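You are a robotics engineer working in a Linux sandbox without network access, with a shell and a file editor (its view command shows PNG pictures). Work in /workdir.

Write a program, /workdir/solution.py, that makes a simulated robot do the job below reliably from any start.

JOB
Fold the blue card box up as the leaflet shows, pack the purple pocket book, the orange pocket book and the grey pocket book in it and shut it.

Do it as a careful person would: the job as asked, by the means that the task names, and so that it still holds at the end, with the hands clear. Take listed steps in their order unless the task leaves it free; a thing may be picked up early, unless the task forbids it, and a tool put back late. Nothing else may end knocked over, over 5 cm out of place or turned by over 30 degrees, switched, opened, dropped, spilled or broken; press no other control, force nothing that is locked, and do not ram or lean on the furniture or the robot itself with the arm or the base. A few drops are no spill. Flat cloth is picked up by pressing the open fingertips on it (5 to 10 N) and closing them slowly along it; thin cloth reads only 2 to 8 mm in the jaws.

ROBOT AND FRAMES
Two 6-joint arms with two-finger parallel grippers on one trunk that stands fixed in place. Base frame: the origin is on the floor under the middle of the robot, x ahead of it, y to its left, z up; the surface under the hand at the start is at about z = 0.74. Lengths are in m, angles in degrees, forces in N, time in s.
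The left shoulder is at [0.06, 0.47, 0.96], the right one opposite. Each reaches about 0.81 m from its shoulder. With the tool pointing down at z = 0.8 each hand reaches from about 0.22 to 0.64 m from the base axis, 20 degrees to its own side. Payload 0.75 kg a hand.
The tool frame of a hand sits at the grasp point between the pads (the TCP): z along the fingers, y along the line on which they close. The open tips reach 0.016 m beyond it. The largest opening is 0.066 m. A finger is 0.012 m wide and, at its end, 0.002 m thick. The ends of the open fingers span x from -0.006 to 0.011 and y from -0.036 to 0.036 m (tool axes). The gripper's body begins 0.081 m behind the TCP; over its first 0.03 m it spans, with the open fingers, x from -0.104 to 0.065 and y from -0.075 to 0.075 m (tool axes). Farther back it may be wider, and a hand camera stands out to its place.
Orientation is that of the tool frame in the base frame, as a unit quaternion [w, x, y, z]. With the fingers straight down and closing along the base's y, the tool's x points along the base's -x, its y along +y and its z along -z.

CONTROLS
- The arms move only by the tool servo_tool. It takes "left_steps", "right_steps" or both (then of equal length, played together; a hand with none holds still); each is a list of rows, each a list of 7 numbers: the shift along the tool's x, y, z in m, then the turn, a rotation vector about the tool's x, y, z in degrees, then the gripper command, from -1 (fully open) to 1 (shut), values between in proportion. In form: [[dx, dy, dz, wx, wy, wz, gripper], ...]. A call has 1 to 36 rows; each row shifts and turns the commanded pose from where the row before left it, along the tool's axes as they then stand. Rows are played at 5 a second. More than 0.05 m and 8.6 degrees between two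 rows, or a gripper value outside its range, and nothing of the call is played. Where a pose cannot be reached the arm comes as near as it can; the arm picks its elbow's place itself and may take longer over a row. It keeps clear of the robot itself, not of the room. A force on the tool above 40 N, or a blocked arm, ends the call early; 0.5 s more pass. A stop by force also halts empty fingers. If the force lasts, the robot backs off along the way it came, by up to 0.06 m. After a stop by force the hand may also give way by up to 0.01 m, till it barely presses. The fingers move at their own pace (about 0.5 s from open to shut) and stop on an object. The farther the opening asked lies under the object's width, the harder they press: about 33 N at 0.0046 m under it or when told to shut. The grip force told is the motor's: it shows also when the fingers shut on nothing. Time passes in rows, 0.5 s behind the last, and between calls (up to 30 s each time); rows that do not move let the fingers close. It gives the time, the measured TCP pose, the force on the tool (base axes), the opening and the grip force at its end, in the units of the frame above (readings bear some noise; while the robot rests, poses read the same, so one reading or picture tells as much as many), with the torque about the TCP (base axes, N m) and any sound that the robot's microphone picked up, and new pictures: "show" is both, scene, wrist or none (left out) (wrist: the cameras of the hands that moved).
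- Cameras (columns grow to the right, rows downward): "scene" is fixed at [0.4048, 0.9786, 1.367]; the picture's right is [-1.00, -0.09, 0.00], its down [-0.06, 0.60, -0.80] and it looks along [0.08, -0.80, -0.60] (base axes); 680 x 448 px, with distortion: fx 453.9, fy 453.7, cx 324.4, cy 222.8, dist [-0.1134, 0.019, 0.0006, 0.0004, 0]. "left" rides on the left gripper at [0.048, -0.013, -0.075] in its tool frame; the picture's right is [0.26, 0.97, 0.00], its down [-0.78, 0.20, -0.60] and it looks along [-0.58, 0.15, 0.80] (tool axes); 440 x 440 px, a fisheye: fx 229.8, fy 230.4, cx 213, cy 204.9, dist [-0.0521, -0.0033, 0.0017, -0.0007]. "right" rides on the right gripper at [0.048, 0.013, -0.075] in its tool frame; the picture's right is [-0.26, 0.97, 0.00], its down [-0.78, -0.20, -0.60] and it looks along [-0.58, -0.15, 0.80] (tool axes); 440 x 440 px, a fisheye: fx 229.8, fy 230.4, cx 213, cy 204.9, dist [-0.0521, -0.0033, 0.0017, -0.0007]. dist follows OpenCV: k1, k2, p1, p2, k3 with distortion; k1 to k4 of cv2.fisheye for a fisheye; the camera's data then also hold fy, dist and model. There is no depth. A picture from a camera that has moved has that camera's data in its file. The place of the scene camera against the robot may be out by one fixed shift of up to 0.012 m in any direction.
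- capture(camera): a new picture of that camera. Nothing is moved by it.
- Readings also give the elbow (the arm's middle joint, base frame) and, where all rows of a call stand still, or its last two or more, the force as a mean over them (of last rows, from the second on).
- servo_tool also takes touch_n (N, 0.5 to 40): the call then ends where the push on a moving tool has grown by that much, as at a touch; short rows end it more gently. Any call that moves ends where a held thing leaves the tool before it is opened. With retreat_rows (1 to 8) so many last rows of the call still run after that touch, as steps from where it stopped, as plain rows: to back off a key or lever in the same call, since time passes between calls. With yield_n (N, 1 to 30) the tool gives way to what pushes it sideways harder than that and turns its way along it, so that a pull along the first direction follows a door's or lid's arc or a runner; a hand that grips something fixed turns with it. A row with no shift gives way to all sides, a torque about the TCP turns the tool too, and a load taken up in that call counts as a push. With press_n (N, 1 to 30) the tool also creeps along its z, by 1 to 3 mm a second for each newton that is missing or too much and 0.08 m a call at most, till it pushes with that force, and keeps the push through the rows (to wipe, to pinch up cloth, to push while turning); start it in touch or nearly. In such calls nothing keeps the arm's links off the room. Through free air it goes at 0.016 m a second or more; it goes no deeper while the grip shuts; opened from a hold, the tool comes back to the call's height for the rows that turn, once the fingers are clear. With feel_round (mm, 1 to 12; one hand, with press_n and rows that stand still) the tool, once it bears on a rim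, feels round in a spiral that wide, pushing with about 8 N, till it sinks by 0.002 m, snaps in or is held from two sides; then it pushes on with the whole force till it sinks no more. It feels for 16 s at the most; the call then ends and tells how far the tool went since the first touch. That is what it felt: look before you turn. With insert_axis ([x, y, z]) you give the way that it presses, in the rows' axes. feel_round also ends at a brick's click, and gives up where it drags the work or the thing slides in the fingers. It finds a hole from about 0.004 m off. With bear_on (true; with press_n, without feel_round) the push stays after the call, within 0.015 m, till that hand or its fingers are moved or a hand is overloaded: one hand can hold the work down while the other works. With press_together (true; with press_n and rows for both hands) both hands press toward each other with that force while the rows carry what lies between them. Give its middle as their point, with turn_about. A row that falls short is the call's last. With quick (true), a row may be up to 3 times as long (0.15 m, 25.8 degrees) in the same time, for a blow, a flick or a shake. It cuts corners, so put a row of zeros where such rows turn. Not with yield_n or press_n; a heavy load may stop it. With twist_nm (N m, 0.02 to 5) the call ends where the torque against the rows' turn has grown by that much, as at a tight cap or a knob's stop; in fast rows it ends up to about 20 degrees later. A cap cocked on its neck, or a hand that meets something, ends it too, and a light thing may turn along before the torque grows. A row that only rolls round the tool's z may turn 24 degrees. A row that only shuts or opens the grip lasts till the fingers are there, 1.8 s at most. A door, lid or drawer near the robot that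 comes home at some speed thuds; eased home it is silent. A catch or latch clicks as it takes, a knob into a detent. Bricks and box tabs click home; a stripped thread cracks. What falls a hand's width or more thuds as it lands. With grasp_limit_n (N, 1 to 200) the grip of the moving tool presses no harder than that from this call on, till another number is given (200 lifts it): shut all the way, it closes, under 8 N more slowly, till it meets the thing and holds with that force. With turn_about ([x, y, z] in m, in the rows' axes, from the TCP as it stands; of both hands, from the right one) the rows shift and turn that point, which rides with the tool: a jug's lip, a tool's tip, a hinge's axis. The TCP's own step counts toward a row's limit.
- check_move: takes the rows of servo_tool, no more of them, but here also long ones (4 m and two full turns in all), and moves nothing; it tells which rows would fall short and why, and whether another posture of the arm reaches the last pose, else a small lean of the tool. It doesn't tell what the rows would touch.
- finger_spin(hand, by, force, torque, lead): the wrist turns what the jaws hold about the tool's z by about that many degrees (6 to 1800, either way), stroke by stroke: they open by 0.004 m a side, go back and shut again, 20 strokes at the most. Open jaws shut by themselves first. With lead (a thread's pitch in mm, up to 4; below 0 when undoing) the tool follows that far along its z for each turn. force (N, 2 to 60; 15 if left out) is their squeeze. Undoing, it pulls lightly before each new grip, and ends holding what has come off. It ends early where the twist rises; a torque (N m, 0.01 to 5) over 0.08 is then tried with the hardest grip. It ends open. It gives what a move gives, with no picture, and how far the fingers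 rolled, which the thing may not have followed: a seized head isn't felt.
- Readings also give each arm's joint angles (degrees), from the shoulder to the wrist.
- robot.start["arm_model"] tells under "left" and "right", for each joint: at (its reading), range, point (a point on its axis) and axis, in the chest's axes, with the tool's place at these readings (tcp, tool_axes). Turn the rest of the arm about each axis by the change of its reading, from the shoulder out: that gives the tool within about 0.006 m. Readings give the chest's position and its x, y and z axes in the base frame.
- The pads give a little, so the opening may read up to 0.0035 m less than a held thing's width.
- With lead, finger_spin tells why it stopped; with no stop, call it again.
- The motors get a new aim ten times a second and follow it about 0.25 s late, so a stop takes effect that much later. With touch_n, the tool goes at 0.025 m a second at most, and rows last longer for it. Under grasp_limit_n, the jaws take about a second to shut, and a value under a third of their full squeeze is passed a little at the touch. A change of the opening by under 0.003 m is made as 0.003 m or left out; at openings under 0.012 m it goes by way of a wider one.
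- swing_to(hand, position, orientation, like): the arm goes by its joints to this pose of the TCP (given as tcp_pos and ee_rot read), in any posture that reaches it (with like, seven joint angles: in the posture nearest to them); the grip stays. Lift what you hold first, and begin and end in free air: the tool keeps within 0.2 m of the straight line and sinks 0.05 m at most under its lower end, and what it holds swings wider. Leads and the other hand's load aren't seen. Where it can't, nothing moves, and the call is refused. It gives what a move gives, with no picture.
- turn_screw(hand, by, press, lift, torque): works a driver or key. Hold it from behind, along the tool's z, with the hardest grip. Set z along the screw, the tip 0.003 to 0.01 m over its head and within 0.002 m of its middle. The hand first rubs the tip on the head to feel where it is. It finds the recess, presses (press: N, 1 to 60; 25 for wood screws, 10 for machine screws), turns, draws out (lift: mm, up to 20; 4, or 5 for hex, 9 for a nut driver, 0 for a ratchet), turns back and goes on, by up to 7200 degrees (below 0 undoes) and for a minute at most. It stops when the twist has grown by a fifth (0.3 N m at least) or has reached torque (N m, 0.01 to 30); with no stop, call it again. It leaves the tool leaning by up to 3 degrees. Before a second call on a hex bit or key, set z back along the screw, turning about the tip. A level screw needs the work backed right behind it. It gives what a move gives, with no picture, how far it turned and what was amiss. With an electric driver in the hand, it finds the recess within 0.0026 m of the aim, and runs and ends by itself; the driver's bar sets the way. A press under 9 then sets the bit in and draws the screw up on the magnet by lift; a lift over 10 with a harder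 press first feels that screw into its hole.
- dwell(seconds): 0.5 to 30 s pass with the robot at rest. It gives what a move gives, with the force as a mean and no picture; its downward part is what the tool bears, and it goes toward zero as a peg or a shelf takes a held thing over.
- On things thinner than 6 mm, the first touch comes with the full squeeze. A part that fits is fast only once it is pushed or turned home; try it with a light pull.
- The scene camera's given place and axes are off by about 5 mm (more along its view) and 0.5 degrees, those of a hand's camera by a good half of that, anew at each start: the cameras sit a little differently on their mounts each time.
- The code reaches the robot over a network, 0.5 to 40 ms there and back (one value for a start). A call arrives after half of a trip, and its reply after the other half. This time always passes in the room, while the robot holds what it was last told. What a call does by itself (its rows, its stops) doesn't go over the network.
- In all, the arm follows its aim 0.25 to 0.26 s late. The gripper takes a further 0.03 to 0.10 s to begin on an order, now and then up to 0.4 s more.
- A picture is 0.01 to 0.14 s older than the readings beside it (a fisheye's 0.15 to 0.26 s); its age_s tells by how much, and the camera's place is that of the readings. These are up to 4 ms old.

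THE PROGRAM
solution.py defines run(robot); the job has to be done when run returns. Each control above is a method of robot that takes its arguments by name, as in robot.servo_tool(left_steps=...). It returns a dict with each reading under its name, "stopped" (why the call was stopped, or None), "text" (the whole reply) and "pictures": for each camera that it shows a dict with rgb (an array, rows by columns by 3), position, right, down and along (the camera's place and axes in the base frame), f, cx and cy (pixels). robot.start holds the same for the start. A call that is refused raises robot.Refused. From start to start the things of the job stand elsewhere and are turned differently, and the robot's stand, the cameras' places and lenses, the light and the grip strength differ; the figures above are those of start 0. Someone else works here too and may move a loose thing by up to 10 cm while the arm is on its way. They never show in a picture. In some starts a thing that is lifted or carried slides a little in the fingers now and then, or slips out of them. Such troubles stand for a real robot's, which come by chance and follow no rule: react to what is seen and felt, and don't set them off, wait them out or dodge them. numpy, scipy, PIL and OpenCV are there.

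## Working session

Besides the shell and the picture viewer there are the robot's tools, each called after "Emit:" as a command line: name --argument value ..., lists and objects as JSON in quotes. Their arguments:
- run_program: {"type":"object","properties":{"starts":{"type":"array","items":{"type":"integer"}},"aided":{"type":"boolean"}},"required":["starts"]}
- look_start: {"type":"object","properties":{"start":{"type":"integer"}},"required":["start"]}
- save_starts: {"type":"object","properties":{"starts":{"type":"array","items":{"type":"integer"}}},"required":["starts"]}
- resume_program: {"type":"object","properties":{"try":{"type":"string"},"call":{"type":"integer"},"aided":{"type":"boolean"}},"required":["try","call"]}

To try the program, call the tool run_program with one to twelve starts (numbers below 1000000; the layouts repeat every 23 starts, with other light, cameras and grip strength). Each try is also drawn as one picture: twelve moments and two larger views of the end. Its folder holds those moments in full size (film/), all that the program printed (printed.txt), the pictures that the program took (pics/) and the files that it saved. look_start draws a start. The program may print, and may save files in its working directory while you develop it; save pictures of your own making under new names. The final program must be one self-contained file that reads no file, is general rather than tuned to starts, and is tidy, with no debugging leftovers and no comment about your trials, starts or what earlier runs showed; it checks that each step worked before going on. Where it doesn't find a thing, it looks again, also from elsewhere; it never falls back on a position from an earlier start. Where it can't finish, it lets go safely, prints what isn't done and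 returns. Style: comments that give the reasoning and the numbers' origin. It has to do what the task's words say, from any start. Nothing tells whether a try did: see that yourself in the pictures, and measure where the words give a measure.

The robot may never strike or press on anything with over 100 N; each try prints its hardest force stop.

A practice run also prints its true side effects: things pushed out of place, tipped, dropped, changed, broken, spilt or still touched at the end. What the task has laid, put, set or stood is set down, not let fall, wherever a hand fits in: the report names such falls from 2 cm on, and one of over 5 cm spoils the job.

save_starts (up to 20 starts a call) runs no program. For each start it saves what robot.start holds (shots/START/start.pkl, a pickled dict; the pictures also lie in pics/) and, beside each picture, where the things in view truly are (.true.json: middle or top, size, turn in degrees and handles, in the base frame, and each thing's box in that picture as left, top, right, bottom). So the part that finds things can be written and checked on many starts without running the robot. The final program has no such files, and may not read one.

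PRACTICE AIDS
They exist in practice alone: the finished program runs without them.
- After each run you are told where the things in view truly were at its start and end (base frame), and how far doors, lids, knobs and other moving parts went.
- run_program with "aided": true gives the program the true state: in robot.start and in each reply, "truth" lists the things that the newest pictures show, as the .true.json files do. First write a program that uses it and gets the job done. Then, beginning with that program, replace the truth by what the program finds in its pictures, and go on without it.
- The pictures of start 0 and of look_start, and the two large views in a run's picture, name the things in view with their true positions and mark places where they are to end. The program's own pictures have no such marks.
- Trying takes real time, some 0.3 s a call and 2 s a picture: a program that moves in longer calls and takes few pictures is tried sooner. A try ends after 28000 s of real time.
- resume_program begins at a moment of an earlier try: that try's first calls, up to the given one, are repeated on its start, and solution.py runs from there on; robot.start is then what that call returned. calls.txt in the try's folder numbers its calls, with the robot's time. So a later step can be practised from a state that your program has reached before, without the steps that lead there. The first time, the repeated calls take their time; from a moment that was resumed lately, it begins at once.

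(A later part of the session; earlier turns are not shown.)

View /workdir/v/a.png

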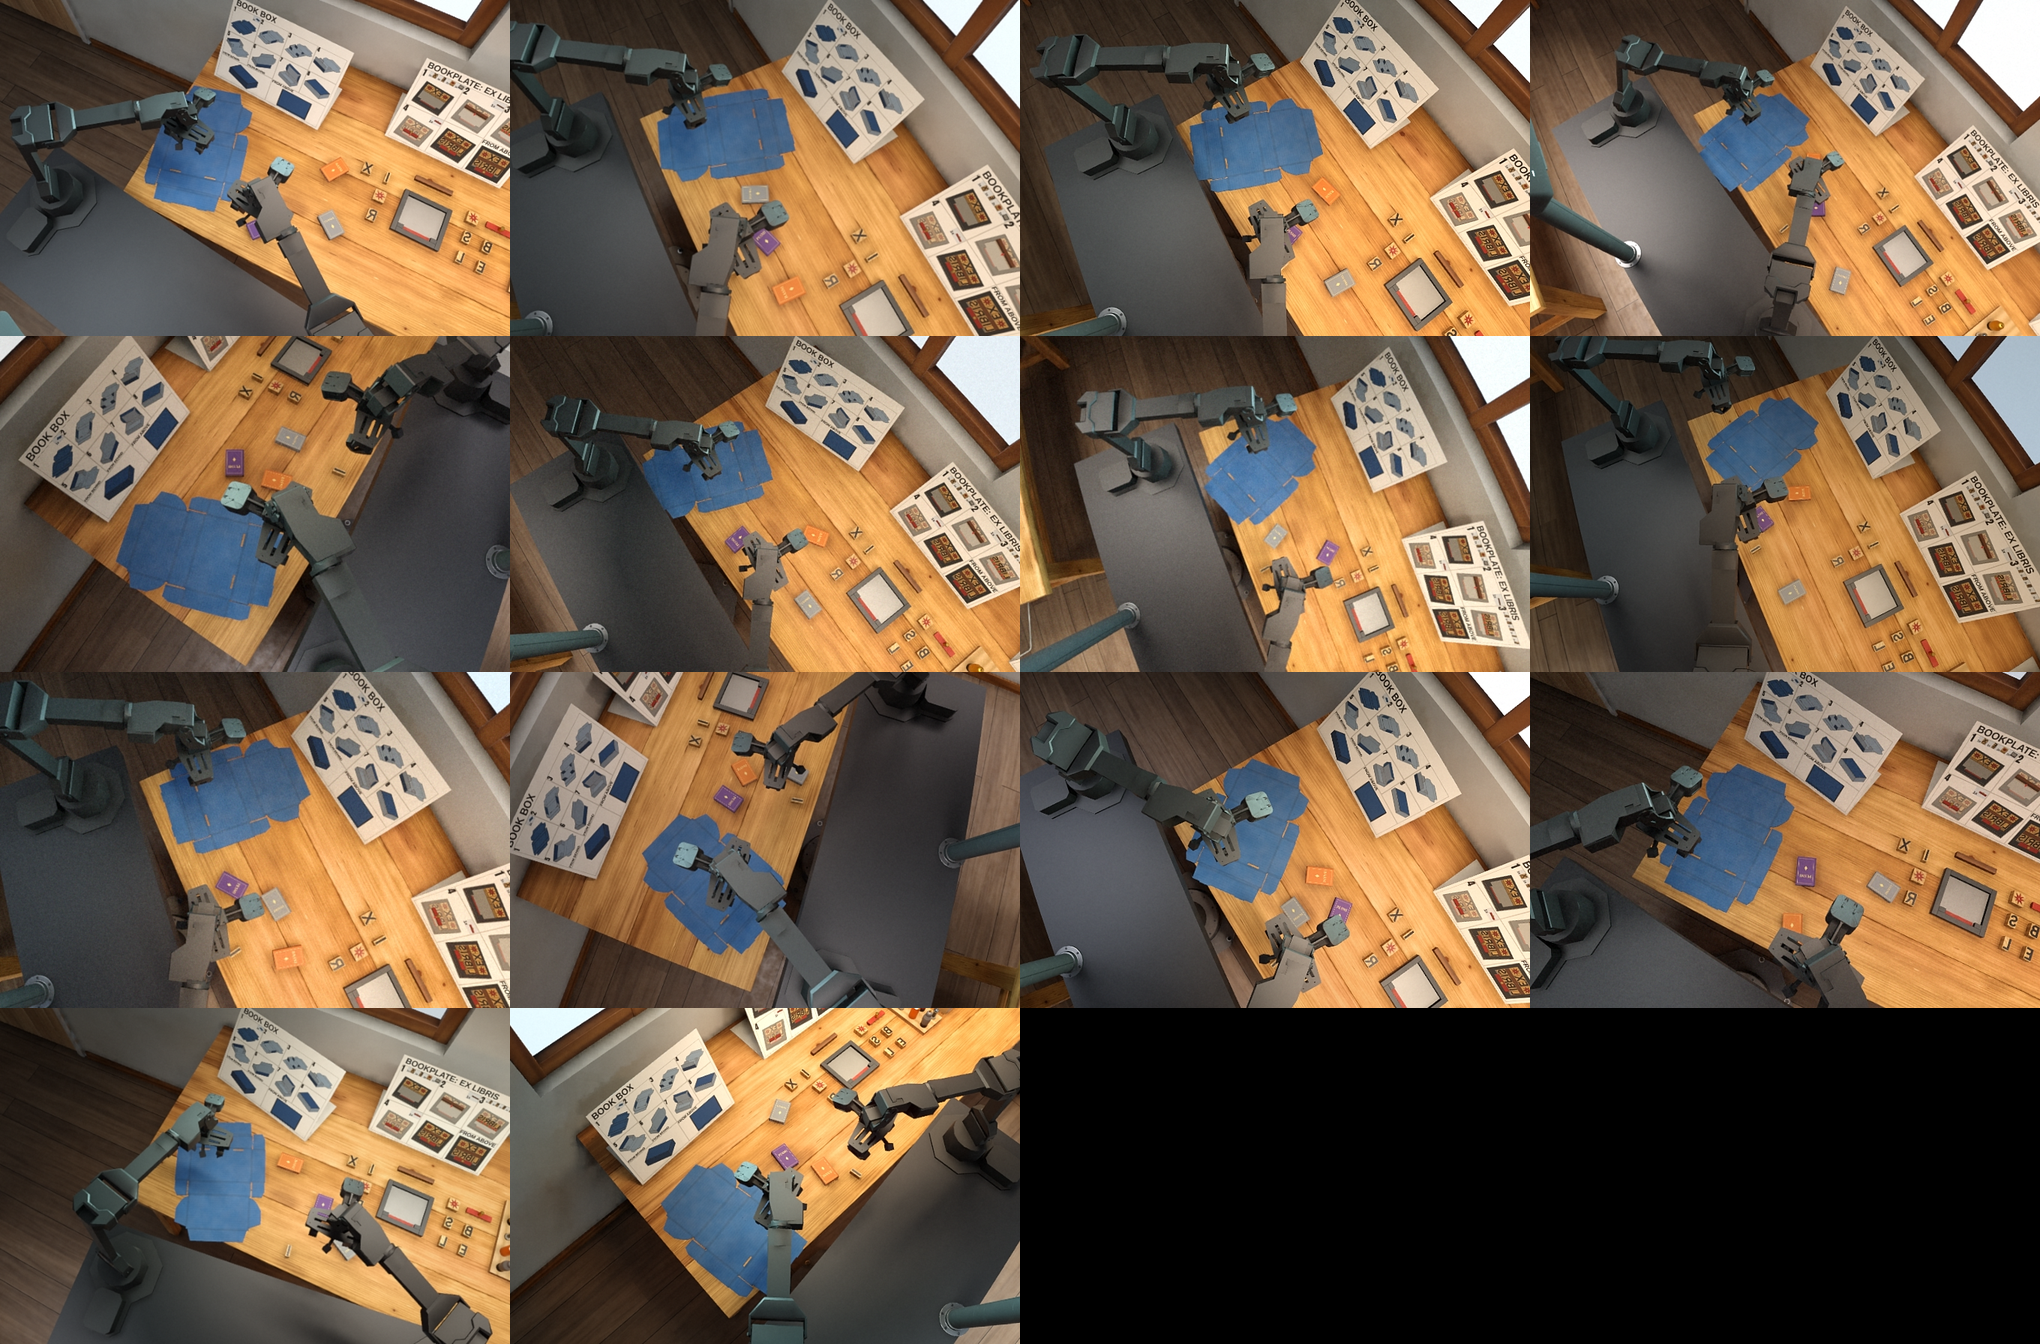

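```bash
cd /workdir; python3 - <<'E'
import json,pickle,numpy as np
names=set()
for i in range(23):
    T={}
    for c in ['scene','left','right']:
        for t in json.load(open(f'shots/{i}/pics/000_{c}.true.json'))['things']: T[t['name']]=t
    names|=set(T)
    b=T['blue card box']
    s=pickle.load(open(f'shots/{i}/start.pkl','rb'))
    P=s['pictures']
    c=np.array(b['centre']);l=np.array(T['blue card box lid']['centre']) if 'blue card box lid' in T else c
    print(i,c,np.round(np.degrees(np.arctan2(*(l-c)[1::-1]))),s['left_tcp_pos'],s['right_tcp_pos'],P['scene']['position'],P['scene']['f'],P['scene']['rgb'].shape,P['left']['f'],s['chest position'])
print(sorted(names))
# local coordinates of parts
for i in [0,4,7,21]:
    T={}
    for c in ['scene','left','right']:
        for t in json.load(open(f'shots/{i}/pics/000_{c}.true.json'))['things']: T[t['name']]=t
    b=T['blue card box']; y=np.radians(b['yaw']); R=np.array([[np.cos(y),np.sin(y),0],[-np.sin(y),np.cos(y),0],[0,0,1]]); c=np.array(b['centre'])
    print(i)
    for n,t in sorted(T.items()):
        if 'pivot' in t: print('  ',n,np.round(R@(np.array(t['centre'])-c),3),'piv',np.round(R@(np.array(t['pivot'])-c),3),np.round(R@t['axis'],2),t['shut_open'],[np.round(R@(np.array(h)-c),3) for h in t.get('handles',[])])
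E
```

```text
0 [0.435 0.379 0.741] 21.0 [0.4352, 0.397, 1.0342] [0.2883, 0.0059, 1.0362] [0.4048 0.9786 1.367 ] 453.9 (448, 680, 3) 229.8 [0.0001, -0.0, 0.9602]
1 [0.404 0.332 0.741] -9.0 [0.4256, 0.3956, 1.042] [0.2885, -0.0126, 1.0703] [0.3281 0.0886 1.8047] 343.4 (448, 680, 3) 229.8 [0.0002, -0.0, 0.9601]
2 [0.442 0.254 0.741] 0.0 [0.3407, 0.2406, 1.049] [0.3494, -0.0436, 0.9665] [0.3108 0.3856 1.7533] 542.5 (448, 680, 3) 229.8 [0.0, -0.0, 0.9599]
3 [0.443 0.251 0.741] 0.0 [0.3518, 0.2247, 1.0668] [0.2835, -0.0516, 1.0651] [0.4711 0.3772 1.7454] 430.1 (448, 680, 3) 229.8 [0.0001, -0.0, 0.9599]
4 [0.367 0.157 0.741] 0.0 [0.3445, 0.072, 0.969] [0.3643, -0.2032, 1.0388] [ 0.0818 -0.0613  2.1226] 570.7 (448, 680, 3) 229.8 [-0.0001, -0.0001, 0.96]
5 [0.381 0.414 0.741] -19.0 [0.3697, 0.3251, 0.9793] [0.3515, -0.015, 0.9763] [0.2792 0.4901 1.7647] 414.6 (448, 680, 3) 229.8 [0.0001, 0.0001, 0.96]
6 [0.373 0.402 0.741] 17.0 [0.3329, 0.4713, 0.9866] [0.2852, 0.0361, 0.9434] [0.1533 0.1136 1.7805] 457.3 (448, 680, 3) 229.8 [0.0001, -0.0, 0.9601]
7 [0.369 0.185 0.741] 0.0 [0.3177, 0.1537, 1.031] [0.266, -0.112, 1.0609] [0.2745 0.3378 1.7047] 459.1 (448, 680, 3) 229.8 [0.0001, 0.0, 0.96]
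8 [0.47  0.047 0.741] 156.0 [0.2791, 0.0741, 1.0716] [0.4036, -0.2725, 1.0517] [ 0.1612 -0.2608  1.7639] 380.2 (448, 680, 3) 229.8 [0.0, 0.0002, 0.9601]
9 [0.41  0.228 0.741] 20.0 [0.3704, 0.1914, 0.9823] [0.2772, -0.0799, 1.0559] [ 0.0416 -0.1935  2.0588] 570.7 (448, 680, 3) 229.8 [0.0001, 0.0, 0.9599]
10 [0.531 0.305 0.741] 163.0 [0.3875, 0.2886, 0.9863] [0.345, -0.0679, 0.9917] [ 0.3221 -0.1762  1.7504] 453.5 (448, 680, 3) 229.8 [0.0, 0.0002, 0.9598]
11 [0.353 0.349 0.741] 0.0 [0.3357, 0.3267, 1.0575] [0.2868, 0.0129, 0.9433] [ 0.2405 -0.0487  1.7689] 427.6 (448, 680, 3) 229.8 [0.0001, -0.0001, 0.96]
12 [0.349 0.143 0.741] 0.0 [0.3362, 0.1072, 1.0389] [0.3681, -0.1944, 0.9691] [ 0.0628 -0.4626  2.1156] 524.0 (448, 680, 3) 229.8 [0.0002, -0.0, 0.9602]
13 [0.465 0.32  0.741] 0.0 [0.3299, 0.257, 1.0357] [0.2884, -0.0132, 1.0599] [0.3327 0.4245 1.7155] 473.8 (448, 680, 3) 229.8 [-0.0001, 0.0001, 0.9601]
14 [0.425 0.301 0.741] 163.0 [0.3503, 0.2267, 1.0368] [0.336, -0.1071, 1.0492] [ 0.2481 -0.2023  2.1915] 570.7 (448, 680, 3) 229.8 [-0.0, -0.0001, 0.9598]
15 [0.377 0.317 0.741] 22.0 [0.4062, 0.3491, 1.0754] [0.3468, -0.0576, 0.9788] [0.3387 0.073  1.8114] 370.1 (448, 680, 3) 229.8 [-0.0, -0.0001, 0.9601]
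16 [0.428 0.298 0.741] 19.0 [0.3504, 0.3373, 1.0378] [0.2853, -0.0388, 1.0576] [ 0.2752 -0.2245  1.7751] 396.6 (448, 680, 3) 229.8 [-0.0001, -0.0, 0.9599]
17 [0.417 0.372 0.741] 0.0 [0.3748, 0.36, 0.998] [0.287, 0.0189, 0.9439] [ 0.3584 -0.0044  1.7389] 456.1 (448, 680, 3) 229.8 [0.0001, 0.0001, 0.9599]
18 [0.409 0.296 0.741] 0.0 [0.3804, 0.2703, 1.0094] [0.3495, -0.0367, 0.9658] [0.3269 0.3018 1.8034] 462.5 (448, 680, 3) 229.8 [0.0002, 0.0, 0.96]
19 [0.387 0.118 0.741] 0.0 [0.3397, 0.0949, 1.0433] [0.3715, -0.1893, 1.0124] [ 0.3693 -0.0632  1.748 ] 432.5 (448, 680, 3) 229.8 [0.0001, 0.0001, 0.96]
20 [0.443 0.271 0.741] 0.0 [0.3522, 0.2828, 1.0369] [0.2781, -0.0756, 1.0684] [ 0.2777 -0.0075  1.7252] 464.5 (448, 680, 3) 229.8 [0.0001, -0.0002, 0.9601]
21 [0.499 0.335 0.741] -163.0 [0.436, 0.3408, 0.988] [0.2836, -0.0528, 1.0659] [-0.004   0.0729  2.0635] 550.0 (448, 680, 3) 229.8 [0.0, 0.0, 0.9599]
22 [0.397 0.185 0.741] 0.0 [0.329, 0.1279, 1.0066] [0.2619, -0.1213, 1.073] [0.1588 0.4106 2.0196] 570.7 (448, 680, 3) 229.8 [0.0, 0.0, 0.9599]
['blue card box', 'blue card box back wall', 'blue card box front wall', 'blue card box inner wall', 'blue card box inside', 'blue card box left back ear', 'blue card box left front ear', 'blue card box left lid wing', 'blue card box left side', 'blue card box lid', 'blue card box lid flap', 'blue card box right back ear', 'blue card box right front ear', 'blue card box right lid wing', 'blue card box right side', 'blue card box wall top', 'grey pocket book', 'letter i block', 'letter r block', 'orange pocket book', 'purple pocket book', 'star block']
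0
   blue card box back wall [-0.     0.089  0.   ] piv [0.    0.064 0.   ] [1. 0. 0.] [90.0, 0.0] []
   blue card box front wall [-0.    -0.088  0.   ] piv [-0.001 -0.064  0.   ] [-1. -0.  0.] [90.0, 0.0] []
   blue card box inner wall [-0.001 -0.142  0.   ] piv [-0.001 -0.119  0.   ] [-1. -0.  0.] [90.0, 0.0] [array([-0.001, -0.158,  0.   ])]
   blue card box left back ear [-0.131  0.088  0.   ] piv [-0.132  0.061  0.   ] [1. 0. 0.] [90.0, 0.0] [array([-0.121,  0.109,  0.   ])]
   blue card box left front ear [-0.131 -0.09   0.   ] piv [-0.131 -0.06   0.   ] [-1. -0.  0.] [90.0, 0.0] [array([-0.121, -0.112,  0.   ])]
   blue card box left side [-0.132  0.     0.   ] piv [-0.107  0.     0.   ] [-0.  1.  0.] [90.0, 0.0] []
   blue card box lid [-0.001  0.172  0.   ] piv [0.    0.112 0.   ] [1. 0. 0.] [90.0, 0.0] []
   blue card box right back ear [0.13  0.088 0.   ] piv [0.131 0.061 0.   ] [1. 0. 0.] [90.0, 0.0] [array([0.126, 0.108, 0.   ])]
   blue card box right side [0.131 0.    0.   ] piv [ 0.106 -0.     0.   ] [ 0. -1.  0.] [90.0, 0.0] []
   blue card box wall top [-0.    -0.116  0.   ] piv [-0.    -0.112  0.   ] [-1. -0.  0.] [90.0, 0.0] []
4
   blue card box back wall [-0.001  0.089  0.   ] piv [-0.     0.065  0.   ] [1. 0. 0.] [90.0, 0.0] []
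   blue card box front wall [ 0.001 -0.088  0.   ] piv [ 0.    -0.064  0.   ] [-1. -0.  0.] [90.0, 0.0] []
   blue card box inner wall [ 0.001 -0.142  0.   ] piv [ 0.001 -0.119  0.   ] [-1. -0.  0.] [90.0, 0.0] [array([ 0.002, -0.158,  0.   ])]
   blue card box left front ear [-0.13  -0.091  0.   ] piv [-0.131 -0.061  0.   ] [-1. -0.  0.] [90.0, 0.0] [array([-0.12 , -0.113,  0.   ])]
   blue card box left side [-0.13  -0.001  0.   ] piv [-0.106 -0.001  0.   ] [-0.  1.  0.] [90.0, 0.0] []
   blue card box right back ear [0.13  0.088 0.   ] piv [0.131 0.062 0.   ] [1. 0. 0.] [90.0, 0.0] [array([0.126, 0.109, 0.   ])]
   blue card box right front ear [ 0.132 -0.089  0.   ] piv [ 0.132 -0.06   0.   ] [-1. -0.  0.] [90.0, 0.0] [array([ 0.127, -0.111,  0.   ])]
   blue card box right lid wing [0.119 0.175 0.   ] piv [0.102 0.173 0.   ] [ 0. -1.  0.] [90.0, 0.0] [array([0.133, 0.187, 0.   ])]
   blue card box right side [0.131 0.001 0.   ] piv [0.106 0.001 0.   ] [ 0. -1.  0.] [90.0, 0.0] []
   blue card box wall top [ 0.001 -0.116  0.   ] piv [ 0.001 -0.112  0.   ] [-1. -0.  0.] [90.0, 0.0] []
7
   blue card box back wall [-0.     0.088  0.   ] piv [-0.     0.064  0.   ] [1. 0. 0.] [90.0, 0.0] []
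   blue card box front wall [ 0.    -0.089  0.   ] piv [ 0.    -0.064  0.   ] [-1. -0.  0.] [90.0, 0.0] []
   blue card box inner wall [-0.    -0.143  0.   ] piv [ 0.    -0.119  0.   ] [-1. -0.  0.] [90.0, 0.0] [array([ 0.001, -0.158,  0.   ])]
   blue card box left back ear [-0.131  0.087  0.   ] piv [-0.132  0.06   0.   ] [1. 0. 0.] [90.0, 0.0] [array([-0.122,  0.108,  0.   ])]
   blue card box left front ear [-0.131 -0.091  0.   ] piv [-0.131 -0.062  0.   ] [-1. -0.  0.] [90.0, 0.0] [array([-0.121, -0.113,  0.   ])]
   blue card box left side [-0.131 -0.001  0.   ] piv [-0.107 -0.001  0.   ] [-0.  1.  0.] [90.0, 0.0] []
   blue card box right back ear [0.13  0.088 0.   ] piv [0.131 0.061 0.   ] [1. 0. 0.] [90.0, 0.0] [array([0.125, 0.108, 0.   ])]
   blue card box right front ear [ 0.13 -0.09  0.  ] piv [ 0.131 -0.06   0.   ] [-1. -0.  0.] [90.0, 0.0] [array([ 0.126, -0.113,  0.   ])]
   blue card box right side [0.13  0.001 0.   ] piv [ 0.106 -0.     0.   ] [ 0. -1.  0.] [90.0, 0.0] []
   blue card box wall top [ 0.    -0.116  0.   ] piv [-0.    -0.112  0.   ] [-1. -0.  0.] [90.0, 0.0] []
21
   blue card box back wall [0.001 0.089 0.   ] piv [0.001 0.065 0.   ] [ 1. -0.  0.] [90.0, 0.0] []
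   blue card box front wall [ 0.    -0.088  0.   ] piv [ 0.    -0.064  0.   ] [-1.  0.  0.] [90.0, 0.0] []
   blue card box left back ear [-0.13   0.089  0.   ] piv [-0.131  0.062  0.   ] [ 1. -0.  0.] [90.0, 0.0] [array([-0.12 ,  0.109,  0.   ])]
   blue card box left lid wing [-0.119  0.174  0.   ] piv [-0.101  0.172  0.   ] [0. 1. 0.] [90.0, 0.0] [array([-0.133,  0.186,  0.   ])]
   blue card box left side [-0.13   0.001  0.   ] piv [-0.106  0.001  0.   ] [0. 1. 0.] [90.0, 0.0] []
   blue card box lid [0.001 0.171 0.   ] piv [0.001 0.113 0.   ] [ 1. -0.  0.] [90.0, 0.0] []
   blue card box right back ear [0.131 0.087 0.   ] piv [0.131 0.06  0.   ] [ 1. -0.  0.] [90.0, 0.0] [array([0.127, 0.109, 0.   ])]
   blue card box right front ear [ 0.13 -0.09  0.  ] piv [ 0.131 -0.061  0.   ] [-1.  0.  0.] [90.0, 0.0] [array([ 0.127, -0.113,  0.   ])]
   blue card box right lid wing [0.12  0.174 0.   ] piv [0.103 0.171 0.   ] [-0. -1.  0.] [90.0, 0.0] [array([0.135, 0.186, 0.   ])]
   blue card box right side [ 0.131 -0.     0.   ] piv [ 0.107 -0.     0.   ] [-0. -1.  0.] [90.0, 0.0] []
   blue card box wall top [ 0.    -0.115  0.   ] piv [-0.001 -0.112  0.   ] [-1.  0.  0.] [90.0, 0.0] []
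```

```bash
cd /workdir; python3 - <<'E'
import cv2,numpy as np
im=cv2.imread('shots/2/pics/000_scene.png')
# leaflet corners in start 2
im=cv2.imread('shots/17/pics/000_scene.png')
cv2.imwrite('v/a.png',cv2.resize(im[0:240,380:620],None,fx=4,fy=4,interpolation=cv2.INTER_CUBIC))
E
```

```text
(no output)
```

View /workdir/v/a.png

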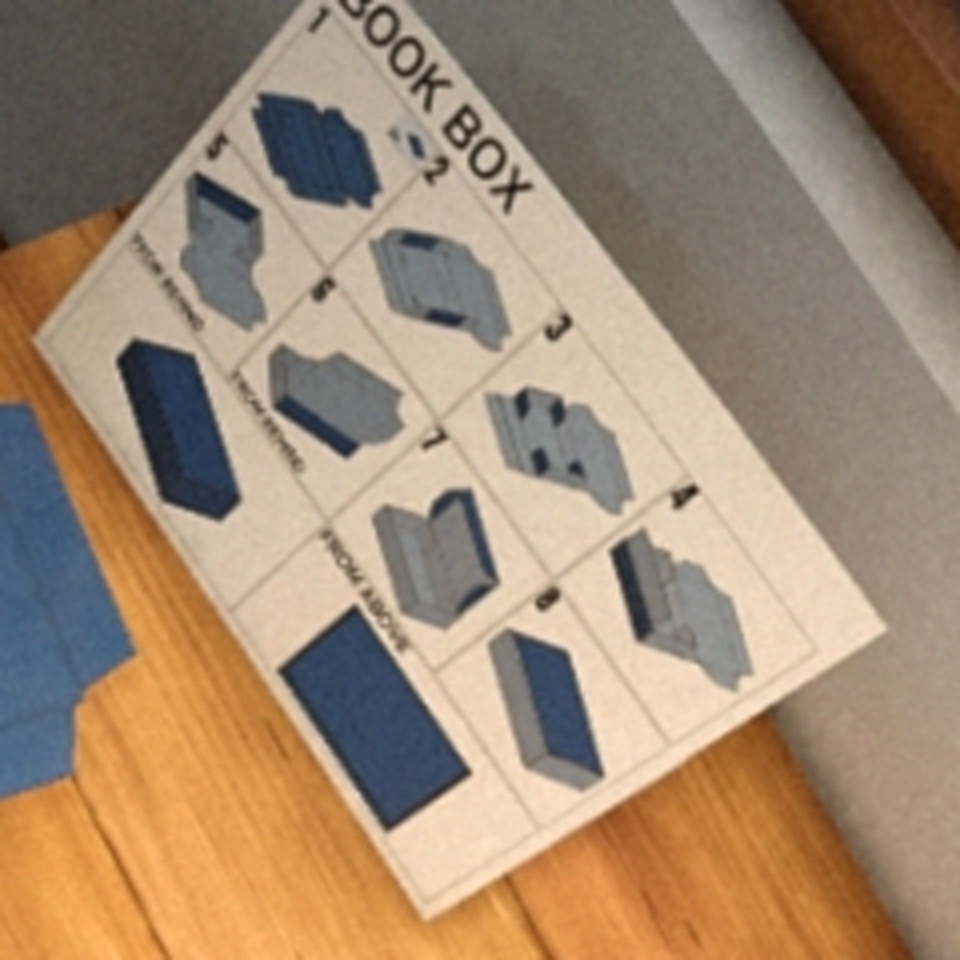

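```bash
cd /workdir; mkdir -p dev; cat > dev/lib0.py <<'E'
import numpy as np, cv2, pickle, time
from scipy.spatial.transform import Rotation as Rot
np.set_printoptions(precision=4,suppress=True,linewidth=170)
def q2R(q): return Rot.from_quat([q[1],q[2],q[3],q[0]]).as_matrix()
def R2q(R):
    q=Rot.from_matrix(R).as_quat(); return [float(q[3]),float(q[0]),float(q[1]),float(q[2])]
def rv(v): return Rot.from_rotvec(np.radians(v)).as_matrix()
def vr(R): return np.degrees(Rot.from_matrix(R).as_rotvec())
def unit(v): v=np.array(v,float); return v/np.linalg.norm(v)
def frame(z,y):
    z=unit(z); y=np.array(y,float); y=unit(y-z*(y@z)); return np.column_stack([np.cross(y,z),y,z])
DOWN=frame([0,0,-1],[0,1,0])
def rows_between(p0,R0,p1,R1,g,step=0.03,turn=7.0):
    w=vr(R0.T@R1); n=int(max(1,np.ceil(np.linalg.norm(p1-p0)/step),np.ceil(np.linalg.norm(w)/turn)))
    rows=[];R=R0
    for i in range(n):
        rows.append([*map(float,R.T@(p1-p0)/n),*map(float,w/n),float(g)]); R=R@rv(w/n)
    return rows
E
cat > dev/e1.py <<'E'
def run(robot):
    s=robot.start
    print([k for k in s]); print(dir(robot))
    def st(r,tag,h='left'):
        print(tag,r['clock'],r[h+'_tcp_pos'],r[h+'_ee_rot'],r[h+'_contact_force'],r[h+'_joint angles'],r[h+'_opening'],r['stopped'])
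    p=np.array(s['left_tcp_pos']);R=q2R(s['left_ee_rot'])
    st(s,'start')
    # does the command persist between calls?
    for i in range(3):
        r=robot.servo_tool(left_steps=[[0,0,0,0,0,0,-1]]);st(r,'zero')
    print(r['text'])
    def go(p1,R1,g=-1,show='none'):
        nonlocal p,R
        rows=rows_between(p,R,np.array(p1),R1,g)
        r=robot.servo_tool(left_steps=rows,show=show); p,R=np.array(p1),R1
        st(r,'go %s'%p1); print('   err',np.array(r['left_tcp_pos'])-p,vr(q2R(r['left_ee_rot'])@R.T))
        return r
    go([0.435,0.397,0.95],DOWN)
    r=go([0.435,0.397,0.85],DOWN,show='both')
    print(r['text']); print(r.get('truth'))
    r=robot.dwell(seconds=2); st(r,'dwell')
    go([0.435,0.397,0.95],DOWN)
    go([0.535,0.397,0.95],DOWN)
    go([0.435,0.397,0.95],DOWN)
    go([0.435,0.297,0.95],DOWN)
    go([0.435,0.397,0.95],DOWN)
    R1=frame([1,0,-1.4],[0,1,0])
    go([0.66,0.40,0.97],R1,show='both')
    go([0.68,0.28,0.97],R1,show='wrist')
    go([0.66,0.34,0.89],R1,show='wrist')
E
cat dev/lib0.py dev/e1.py > solution.py
```

```text
(no output)
```

Emit:
run_program --starts '[0]' --aided true

```text
start 0: the program ran to its end; ended at 19 s after 14 calls; force stops 0; side effects: none; picture: runs/003_start0/film.png
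truly, at the start (base frame, m): blue card box middle [0.435, 0.379, 0.741], turned -69.0 degrees; purple pocket book middle [0.607, 0.123, 0.748], turned 177.0 degrees; blue card box inside top [0.437, 0.38, 0.743], turned -69.0 degrees; orange pocket book middle [0.441, 0.113, 0.748], turned -138.0 degrees; grey pocket book middle [0.369, -0.145, 0.748], turned 179.0 degrees; letter i block middle [0.288, -0.001, 0.752], turned -83.0 degrees; blue card box back wall middle [0.518, 0.411, 0.741], turned to -0.0 degrees (shut 90.0, open 0.0); blue card box front wall middle [0.353, 0.348, 0.741], turned to -0.0 degrees (shut 90.0, open 0.0); blue card box left side middle [0.388, 0.502, 0.741], turned to 0.0 degrees (shut 90.0, open 0.0); blue card box wall top middle [0.327, 0.338, 0.741], turned to -0.0 degrees (shut 90.0, open 0.0); blue card box left back ear middle [0.47, 0.533, 0.741], turned to 0.0 degrees (shut 90.0, open 0.0); blue card box right side middle [0.482, 0.257, 0.741], turned to 0.0 degrees (shut 90.0, open 0.0); blue card box inner wall middle [0.302, 0.329, 0.741], turned to -0.0 degrees (shut 90.0, open 0.0); blue card box left front ear middle [0.304, 0.469, 0.741], turned to -0.0 degrees (shut 90.0, open 0.0); blue card box lid middle [0.595, 0.441, 0.741], turned to -0.0 degrees (shut 90.0, open 0.0); blue card box right back ear middle [0.564, 0.289, 0.741], turned to 0.0 degrees (shut 90.0, open 0.0)
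truly, at the end (base frame, m): blue card box middle [0.435, 0.379, 0.741], turned -69.0 degrees; purple pocket book middle [0.607, 0.123, 0.748], turned 177.0 degrees; blue card box inside top [0.437, 0.38, 0.743], turned -69.0 degrees; orange pocket book middle [0.441, 0.113, 0.748], turned -138.0 degrees; grey pocket book middle [0.369, -0.145, 0.748], turned 179.0 degrees; blue card box right lid wing middle [0.64, 0.33, 0.741], turned to 0.0 degrees (shut 90.0, open 0.0); blue card box right back ear middle [0.564, 0.289, 0.741], turned to 0.0 degrees (shut 90.0, open 0.0); blue card box lid middle [0.595, 0.441, 0.741], turned to -0.0 degrees (shut 90.0, open 0.0); box leaflet middle [0.836, 0.284, 0.873], turned -96.0 degrees; blue card box lid flap middle [0.668, 0.469, 0.741], turned to 0.0 degrees (shut 90.0, open 0.0); blue card box back wall middle [0.518, 0.411, 0.741], turned to -0.0 degrees (shut 90.0, open 0.0); blue card box right side middle [0.482, 0.257, 0.741], turned to 0.0 degrees (shut 90.0, open 0.0); blue card box left lid wing middle [0.555, 0.553, 0.741], turned to 0.0 degrees (shut 90.0, open 0.0); letter i block middle [0.288, -0.001, 0.752], turned -83.0 degrees; blue card box left back ear middle [0.47, 0.533, 0.741], turned to 0.0 degrees (shut 90.0, open 0.0); blue card box right front ear middle [0.398, 0.225, 0.741], turned to -0.0 degrees (shut 90.0, open 0.0)
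truly, parts that move: blue card box back wall turns from 90 (shut) to 0 (open) degrees: -0 at the start, -0 to -0 on the way, -0 at the end; blue card box front wall turns from 90 (shut) to 0 (open) degrees: -0 at the start, -0 to -0 on the way, -0 at the end; blue card box left side turns from 90 (shut) to 0 (open) degrees: 0 at the start, 0 to 0 on the way, 0 at the end; blue card box wall top turns from 90 (shut) to 0 (open) degrees: -0 at the start, -0 to -0 on the way, -0 at the end; blue card box left back ear turns from 90 (shut) to 0 (open) degrees: 0 at the start, 0 to 0 on the way, 0 at the end; blue card box right side turns from 90 (shut) to 0 (open) degrees: 0 at the start, 0 to 0 on the way, 0 at the end; blue card box inner wall turns from 90 (shut) to 0 (open) degrees: -0 at the start, -0 to -0 on the way, -0 at the end; blue card box left front ear turns from 90 (shut) to 0 (open) degrees: -0 at the start, -0 to -0 on the way, -0 at the end
48, 0.741], 'now': -0.0, 'shut_open': [90.0, 0.0]}, {'name': 'blue card box lid', 'centre': [0.595, 0.441, 0.741], 'moves': 'turns', 'axis': [0.36, -0.93, 0.0], 'pivot': [0.54, 0.419, 0.741], 'now': -0.0, 'shut_open': [90.0, 0.0]}, {'name': 'blue card box right back ear', 'centre': [0.564, 0.289, 0.741], 'handles': [[0.581, 0.3, 0.741]], 'moves': 'turns', 'axis': [0.36, -0.93, 0.0], 'pivot': [0.539, 0.279, 0.741], 'now': 0.0, 'shut_open': [90.0, 0.0]}, {'name': 'blue card box right front ear', 'centre': [0.398, 0.225, 0.741], 'handles': [[0.375, 0.221, 0.741]], 'moves': 'turns', 'axis': [-0.36, 0.93, 0.0], 'pivot': [0.425, 0.235, 0.741], 'now': -0.0, 'shut_open': [90.0, 0.0]}]
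dwell 7.2 [0.4368, 0.396, 0.8537] [0.003, 0.002, 1.0, -0.001] [0.5, -0.2, 1.5] [11.1, 16.3, 0.0, 110.1, 0.0, 53.3, 10.8] 0.0659 None
go [0.435, 0.397, 0.95] 8.5 [0.4333, 0.3972, 0.9419] [-0.009, 0.002, 1.0, 0.002] [1.1, 0.1, -1.9] [11.0, 8.6, 0.0, 102.2, 0.0, 70.4, 10.8] 0.0659 None
   err [-0.0017  0.0002 -0.0081] [ 0.2292  1.0313 -0.2292]
go [0.535, 0.397, 0.95] 9.8 [0.5332, 0.397, 0.9497] [0.0, 0.001, 1.0, 0.0] [-7.9, 0.5, -1.2] [8.8, 25.7, 0.0, 74.8, 0.0, 79.5, 8.7] 0.0659 None
   err [-0.0018  0.     -0.0003] [ 0.      0.     -0.1146]
go [0.435, 0.397, 0.95] 11.2 [0.4365, 0.3973, 0.9459] [-0.007, 0.002, 1.0, 0.001] [6.5, -1.0, 0.0] [10.9, 8.7, 0.0, 101.1, 0.0, 71.0, 10.6] 0.0659 None
   err [ 0.0015  0.0003 -0.0041] [ 0.1146  0.8021 -0.2292]
go [0.435, 0.297, 0.95] 12.5 [0.4342, 0.2992, 0.9509] [0.001, 0.003, 1.0, 0.0] [-5.8, 2.4, -0.1] [24.6, 12.9, 0.0, 94.3, 0.0, 72.8, 24.3] 0.0659 None
   err [-0.0008  0.0022  0.0009] [ 0.     -0.1146 -0.3438]
go [0.435, 0.397, 0.95] 13.8 [0.436, 0.3974, 0.9458] [-0.007, 0.001, 1.0, 0.003] [6.8, -1.7, -0.9] [11.0, 8.6, 0.0, 101.2, -0.1, 71.0, 10.9] 0.0659 None
   err [ 0.001   0.0004 -0.0042] [ 0.3438  0.8021 -0.1146]
go [0.66, 0.4, 0.97] 16.0 [0.6574, 0.3994, 0.9682] [0.298, -0.001, 0.955, -0.001] [-6.1, 1.7, -1.3] [8.3, 28.5, 0.0, 73.6, -6.8, 43.8, 11.8] 0.0659 None
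   err [-0.0026 -0.0006 -0.0018] [-0.144   0.8775  0.0741]
go [0.68, 0.28, 0.97] 17.6 [0.6784, 0.2782, 0.9699] [0.303, 0.003, 0.953, 0.001] [-9.7, 4.3, -1.9] [20.8, 40.1, 0.0, 53.4, -14.6, 53.9, 25.6] 0.0659 None
   err [-0.0016 -0.0018 -0.0001] [ 0.214   0.2622 -0.2924]
go [0.66, 0.34, 0.89] 18.9 [0.6591, 0.3408, 0.8762] [0.293, -0.003, 0.956, 0.004] [8.5, -2.3, -2.0] [15.0, 37.5, 0.0, 76.1, -15.7, 34.4, 25.7] 0.0659 None
   err [-0.0009  0.0008 -0.0138] [0.3316 1.4586 0.4673]
```

```bash
cd /workdir; ls runs/003_start0 runs/003_start0/*; cut -c1-330 runs/003_start0/printed.txt | head -50; cat runs/003_start0/calls.txt | cut -c1-200
```

```text
runs/003_start0/calls.txt
runs/003_start0/film.png
runs/003_start0/printed.txt
runs/003_start0/solution.py

runs/003_start0:
calls.txt
film
film.png
pics
printed.txt
solution.py

runs/003_start0/film:
00_0s.png
01_0s.png
02_5s.png
03_5s.png
04_5s.png
05_10s.png
06_10s.png
07_16s.png
08_16s.png
09_16s.png
10_19s.png
11_19s.png

runs/003_start0/pics:
000_left.json
000_left.png
000_right.json
000_right.png
000_scene.json
000_scene.png
005_left.json
005_left.png
005_scene.json
005_scene.png
013_left.json
013_left.png
013_scene.json
013_scene.png
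014_left.json
014_left.png
015_left.json
015_left.png
['stopped', 'text', 'clock', 'left_tcp_pos', 'left_ee_rot', 'left_contact_force', 'left_torque', 'left_opening', 'left_grasp_force', 'left_joint angles', 'left_elbow', 'right_tcp_pos', 'right_ee_rot', 'right_contact_force', 'right_torque', 'right_opening', 'right_grasp_force', 'right_joint angles', 'right_elbow', 'chest position
['Refused', '__class__', '__copy__', '__deepcopy__', '__delattr__', '__dict__', '__dir__', '__doc__', '__eq__', '__firstlineno__', '__format__', '__ge__', '__getattr__', '__getattribute__', '__getstate__', '__gt__', '__hash__', '__init__', '__init_subclass__', '__le__', '__lt__', '__module__', '__ne__', '__new__', '__reduce__', 
start 0.0 [0.4352, 0.397, 1.0342] [-0.007, 0.001, 1.0, 0.002] [1.0, -0.9, -0.8] [11.0, 5.1, 0.0, 88.7, 0.0, 87.1, 10.9] 0.0659 None
zero 0.7 [0.435, 0.3969, 1.0342] [-0.007, 0.001, 1.0, 0.002] [1.6, -0.2, 1.2] [11.0, 5.1, 0.0, 88.7, 0.0, 87.1, 10.9] 0.0659 None
zero 1.5 [0.435, 0.3969, 1.0342] [-0.007, 0.001, 1.0, 0.002] [0.1, -0.1, 1.0] [11.0, 5.1, 0.0, 88.7, 0.0, 87.1, 10.9] 0.0659 None
zero 2.2 [0.435, 0.3969, 1.0342] [-0.007, 0.001, 1.0, 0.002] [0.7, -1.0, 1.2] [11.0, 5.1, 0.0, 88.7, 0.0, 87.1, 10.9] 0.0659 None
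clock: 2.2
left_tcp_pos: [0.435, 0.3969, 1.0342]
left_ee_rot: [-0.007, 0.001, 1.0, 0.002]
left_contact_force: [0.7, -1.0, 1.2]
left_mean force: [0.68, -0.26, 0.87]
left_torque: [0.03, 0.04, -0.01]
left_opening: 0.0659
left_grasp_force: 0.1
left_joint angles: [11.0, 5.1, 0.0, 88.7, 0.0, 87.1, 10.9]
left_elbow: [0.144, 0.4539, 1.2541]
right_tcp_pos: [0.2885, 0.0058, 1.0372]
right_ee_rot: [-0.003, -0.003, 1.0, -0.007]
right_contact_force: [2.7, 5.4, 3.1]
right_mean force: [2.54, 5.59, 3.19]
right_torque: [-0.19, 0.08, -0.04]
right_opening: 0.0659
right_grasp_force: 0.1
right_joint angles: [64.4, 42.6, 0.0, 28.7, 0.0, 109.6, 64.1]
right_elbow: [0.1671, -0.2471, 1.1411]
left joints allow a turn about the tool's z of: [180.0, -160.0]
chest position: [0.0001, -0.0, 0.9602]
chest axes: [[1.0, 0.0, 0.0], [0.0, 1.0, 0.0], [0.0, 0.0, 1.0]]
go [0.435, 0.397, 0.95] 3.3 [0.4365, 0.3965, 0.9544] [0.003, 0.002, 1.0, -0.001] [1.3, -0.4, 2.0] [11.1, 7.5, 0.0, 101.1, 0.0, 71.0, 10.8] 0.0659 None
   err [ 0.0015 -0.0005  0.0044] [-0.1146 -0.3438 -0.2292]
go [0.435, 0.397, 0.85] 4.7 [0.4371, 0.396, 0.8548] [0.003, 0.002, 1.0, -0.001] [0.9, -0.7, 2.9] [11.1, 16.1, 0.0, 110.0, 0.0, 53.4, 10.8] 0.0659 None
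   err [ 0.0021 -0.001   0.0048] [-0.1146 -0.3438 -0.2292]
clock: 4.7
left_tcp_pos: [0.4371, 0.396, 0.8548]
left_ee_rot: [0.003, 0.002, 1.0, -0.001]
left_contact_force: [0.9, -0.7, 2.9]
left_torque: [0.04, 0.11, 0.03]
left_opening: 0.0659
left_grasp_force: 0.0
left_joint angles: [11.1, 16.1, 0.0, 110.0, 0.0, 53.4, 10.8]
left_elbow: [0.1981, 0.4431, 1.2321]
right_tcp_pos: [0.2885, 0.0058, 1.0372]
right_ee_rot: [-0.003, -0.003, 1.0, -0.007]
right_contact_force: [2.5, 4.6, 2.9]
right_torque: [-0.16, 0.09, 0.0]
right_opening: 0.0659
right_grasp_force: 0.0
right_joint angles: [64.4, 42.6, 0.0, 28.7, 0.0, 109.6, 64.1]
right_elbow: [0.1671, -0.2471, 1.1411]
left joints allow a turn about the tool's z of: [180.0, -160.0]
1 0.7 s servo_tool
2 1.5 s servo_tool
3 2.2 s servo_tool
4 3.3 s servo_tool
5 4.7 s servo_tool
6 7.2 s dwell
7 8.5 s servo_tool
8 9.8 s servo_tool
9 11.2 s servo_tool
10 12.5 s servo_tool
11 13.8 s servo_tool
12 16.0 s servo_tool
13 17.6 s servo_tool
14 18.9 s servo_tool
```

```bash
cd /workdir; cat > cam.py <<'E'
import json,cv2,numpy as np
def load(f):
    c=json.load(open(f.replace('.png','.json')))
    for k in ['position','right','down','along','dist']: c[k]=np.array(c[k],float)
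    c['rgb']=cv2.imread(f)[:,:,::-1].copy()
    return c
def project(c,P):
    P=np.asarray(P,float); d=P-c['position']
    x,y,z=d@c['right'],d@c['down'],d@c['along']; k=c['dist']
    if c['model']=='fisheye':
        r=np.hypot(x,y)+1e-12; t=np.arctan2(r,z); t2=t*t
        s=t*(1+t2*(k[0]+t2*(k[1]+t2*(k[2]+t2*k[3]))))/r
        u,v=x*s,y*s
    else:
        x=x/z;y=y/z;r2=x*x+y*y; s=1+r2*(k[0]+r2*(k[1]+r2*k[4]))
        u=x*s+2*k[2]*x*y+k[3]*(r2+2*x*x); v=y*s+k[2]*(r2+2*y*y)+2*k[3]*x*y
    return np.stack([c['f']*u+c['cx'],c['fy']*v+c['cy']],-1)
def rect(c,o,eu,ev,W,H):
    g=np.mgrid[0:H,0:W]
    P=np.array(o)+g[1][...,None]*np.array(eu)+g[0][...,None]*np.array(ev)
    uv=project(c,P).astype(np.float32)
    return cv2.remap(c['rgb'],uv[...,0],uv[...,1],cv2.INTER_CUBIC)
E
python3 - <<'E'
from cam import *
out=[]
for n in ['013','014','015']:
    c=load(f'runs/003_start0/pics/{n}_left.png')
    y=np.radians(-96); eu=np.array([np.cos(y),np.sin(y),0]); nb=np.array([-np.sin(y),np.cos(y),0])
    a=np.radians(28); ev=-(nb*np.sin(a)+np.array([0,0,1])*np.cos(a))
    s=0.0006;W,H=760,560
    o=np.array([0.836,0.284,0.873])-eu*s*W/2-ev*s*H/2
    out.append(rect(c,o,eu*s,ev*s,W,H))
cv2.imwrite('v/a.png',np.hstack(out)[:,:,::-1])
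E
```

```text
(no output)
```

View /workdir/v/a.png

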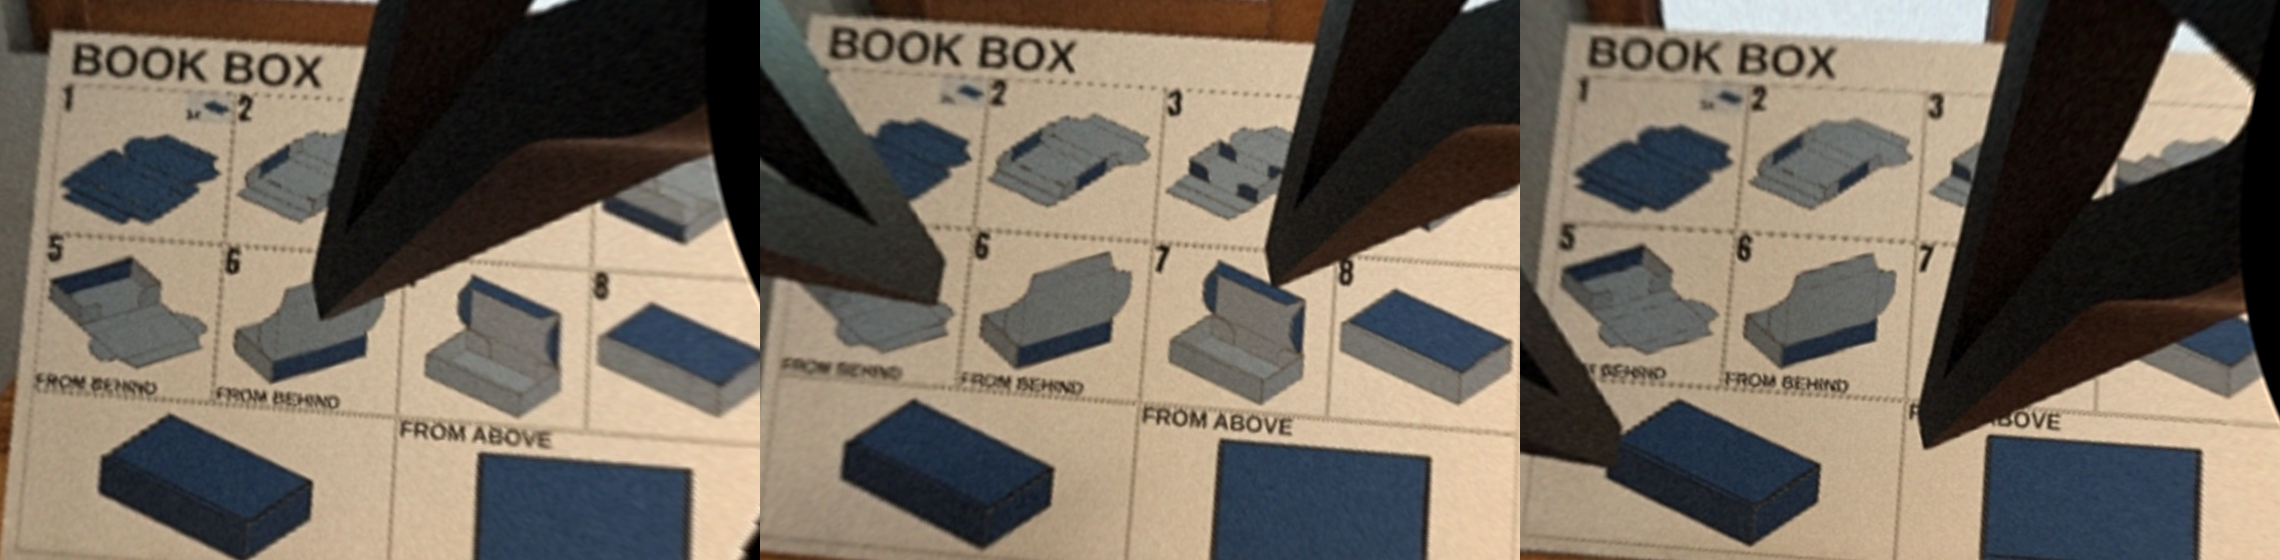

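```bash
cd /workdir; python3 - <<'E'
from cam import *
import pickle
def truth(i):
    T={}
    for c in ['scene','left','right']:
        for t in json.load(open(f'shots/{i}/pics/000_{c}.true.json'))['things']: T[t['name']]=t
    return T
s=0.0005;W,H=760,1040
ims=[]
for i in [0,1,6,8,10,11,15,16,17,20,21,3,13]:
    b=truth(i)['blue card box']; y=np.radians(b['yaw']); ex=np.array([np.cos(y),np.sin(y),0]); ey=np.array([-np.sin(y),np.cos(y),0])
    c=load(f'shots/{i}/pics/000_scene.png')
    o=np.array(b['centre']);o[2]=0.742
    o=o-ex*0.19+ey*0.31
    ims.append(rect(c,o,ex*s,-ey*s,W,H).astype(np.float32))
def blue(im): return np.clip((im[...,2]-im[...,0])/(im.sum(-1)+30)*4,-.5,.5)
ref=blue(ims[2]); out=[];wts=[]
for im in ims:
    M=np.eye(2,3,dtype=np.float32)
    valid=((np.abs(im[...,2]-im[...,0])/(im.sum(-1)+30))>0.06)
    valid=cv2.morphologyEx(valid.astype(np.uint8),cv2.MORPH_CLOSE,np.ones((11,11)))
    valid=cv2.erode(valid,np.ones((15,15)))
    cc,M=cv2.findTransformECC(ref,blue(im),M,cv2.MOTION_EUCLIDEAN,(3,200,1e-6),valid,21)
    print(cc,M.ravel())
    w=cv2.warpAffine(im,M,(W,H),flags=cv2.INTER_LINEAR|cv2.WARP_INVERSE_MAP); w*=120/np.median(w[400:600,300:460,2])
    out.append(w)
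m=np.median(np.array(out),0)
np.save('dev/blankavg.npy',m)
m=np.clip(m*1.4,0,255).astype(np.uint8)[:,:,::-1].copy()
m=cv2.resize(m,None,fx=1.5,fy=1.5)
for x in range(-180,190,20):
    u=int((x+190)*3); cv2.line(m,(u,0),(u,12),(255,255,255)); cv2.putText(m,str(x),(u-15,26),0,0.4,(255,255,255))
for y in range(-200,310,20):
    v=int((310-y)*3); cv2.line(m,(0,v),(12,v),(255,255,255)); cv2.putText(m,str(y),(14,v+4),0,0.4,(255,255,255))
cv2.imwrite('v/a.png',m)
E
```

```text
0.9142828855367249 [ 9.9998701e-01 -5.1010097e-03  6.1424015e+01  5.1010097e-03
  9.9998701e-01  1.2110326e+01]
0.9425405851635723 [ 9.9998760e-01 -4.9851751e-03  3.1577303e+01  4.9851751e-03
  9.9998760e-01  1.7268202e+01]
1.0000000429942066 [ 1.0000000e+00  8.6492535e-11 -7.4162351e-08 -8.6492535e-11
  1.0000000e+00  3.8768171e-08]
0.935783508322824 [ 9.9993396e-01 -1.1491697e-02  3.2958458e+01  1.1491697e-02
  9.9993396e-01 -1.9746715e+00]
0.9235226895608856 [ 9.9994415e-01 -1.0570066e-02  1.6000748e+01  1.0570066e-02
  9.9994415e-01 -1.3598431e+01]
0.9309250905170533 [ 9.9999952e-01 -9.9959713e-04  5.2753477e+00  9.9959713e-04
  9.9999952e-01  1.1241989e+01]
0.9633031411928885 [ 9.9998796e-01 -4.9119322e-03  2.6932293e+01  4.9119322e-03
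  9.9998796e-01  4.4975411e-02]
0.9191875645835177 [ 9.9986607e-01 -1.6367666e-02 -7.5512753e+00  1.6367666e-02
  9.9986607e-01 -2.4151920e+01]
0.9380277778940965 [ 9.9990261e-01 -1.3957423e-02  2.3798988e+01  1.3957423e-02
  9.9990261e-01  3.9761806e+00]
0.9376003598806787 [ 9.9999022e-01  4.4185789e-03 -7.1566062e+00 -4.4185789e-03
  9.9999022e-01 -7.7937922e+00]
0.9107461545321532 [ 0.9998316  -0.01835019 16.475897    0.01835019  0.9998316  14.016864  ]
0.8972367058107538 [ 9.9996817e-01 -7.9793055e-03  5.4484722e+01  7.9793055e-03
  9.9996817e-01  4.0055137e+00]
0.9201325309391593 [ 9.9996227e-01 -8.6835455e-03  2.0362509e+01  8.6835455e-03
  9.9996227e-01 -6.0943753e-01]
```

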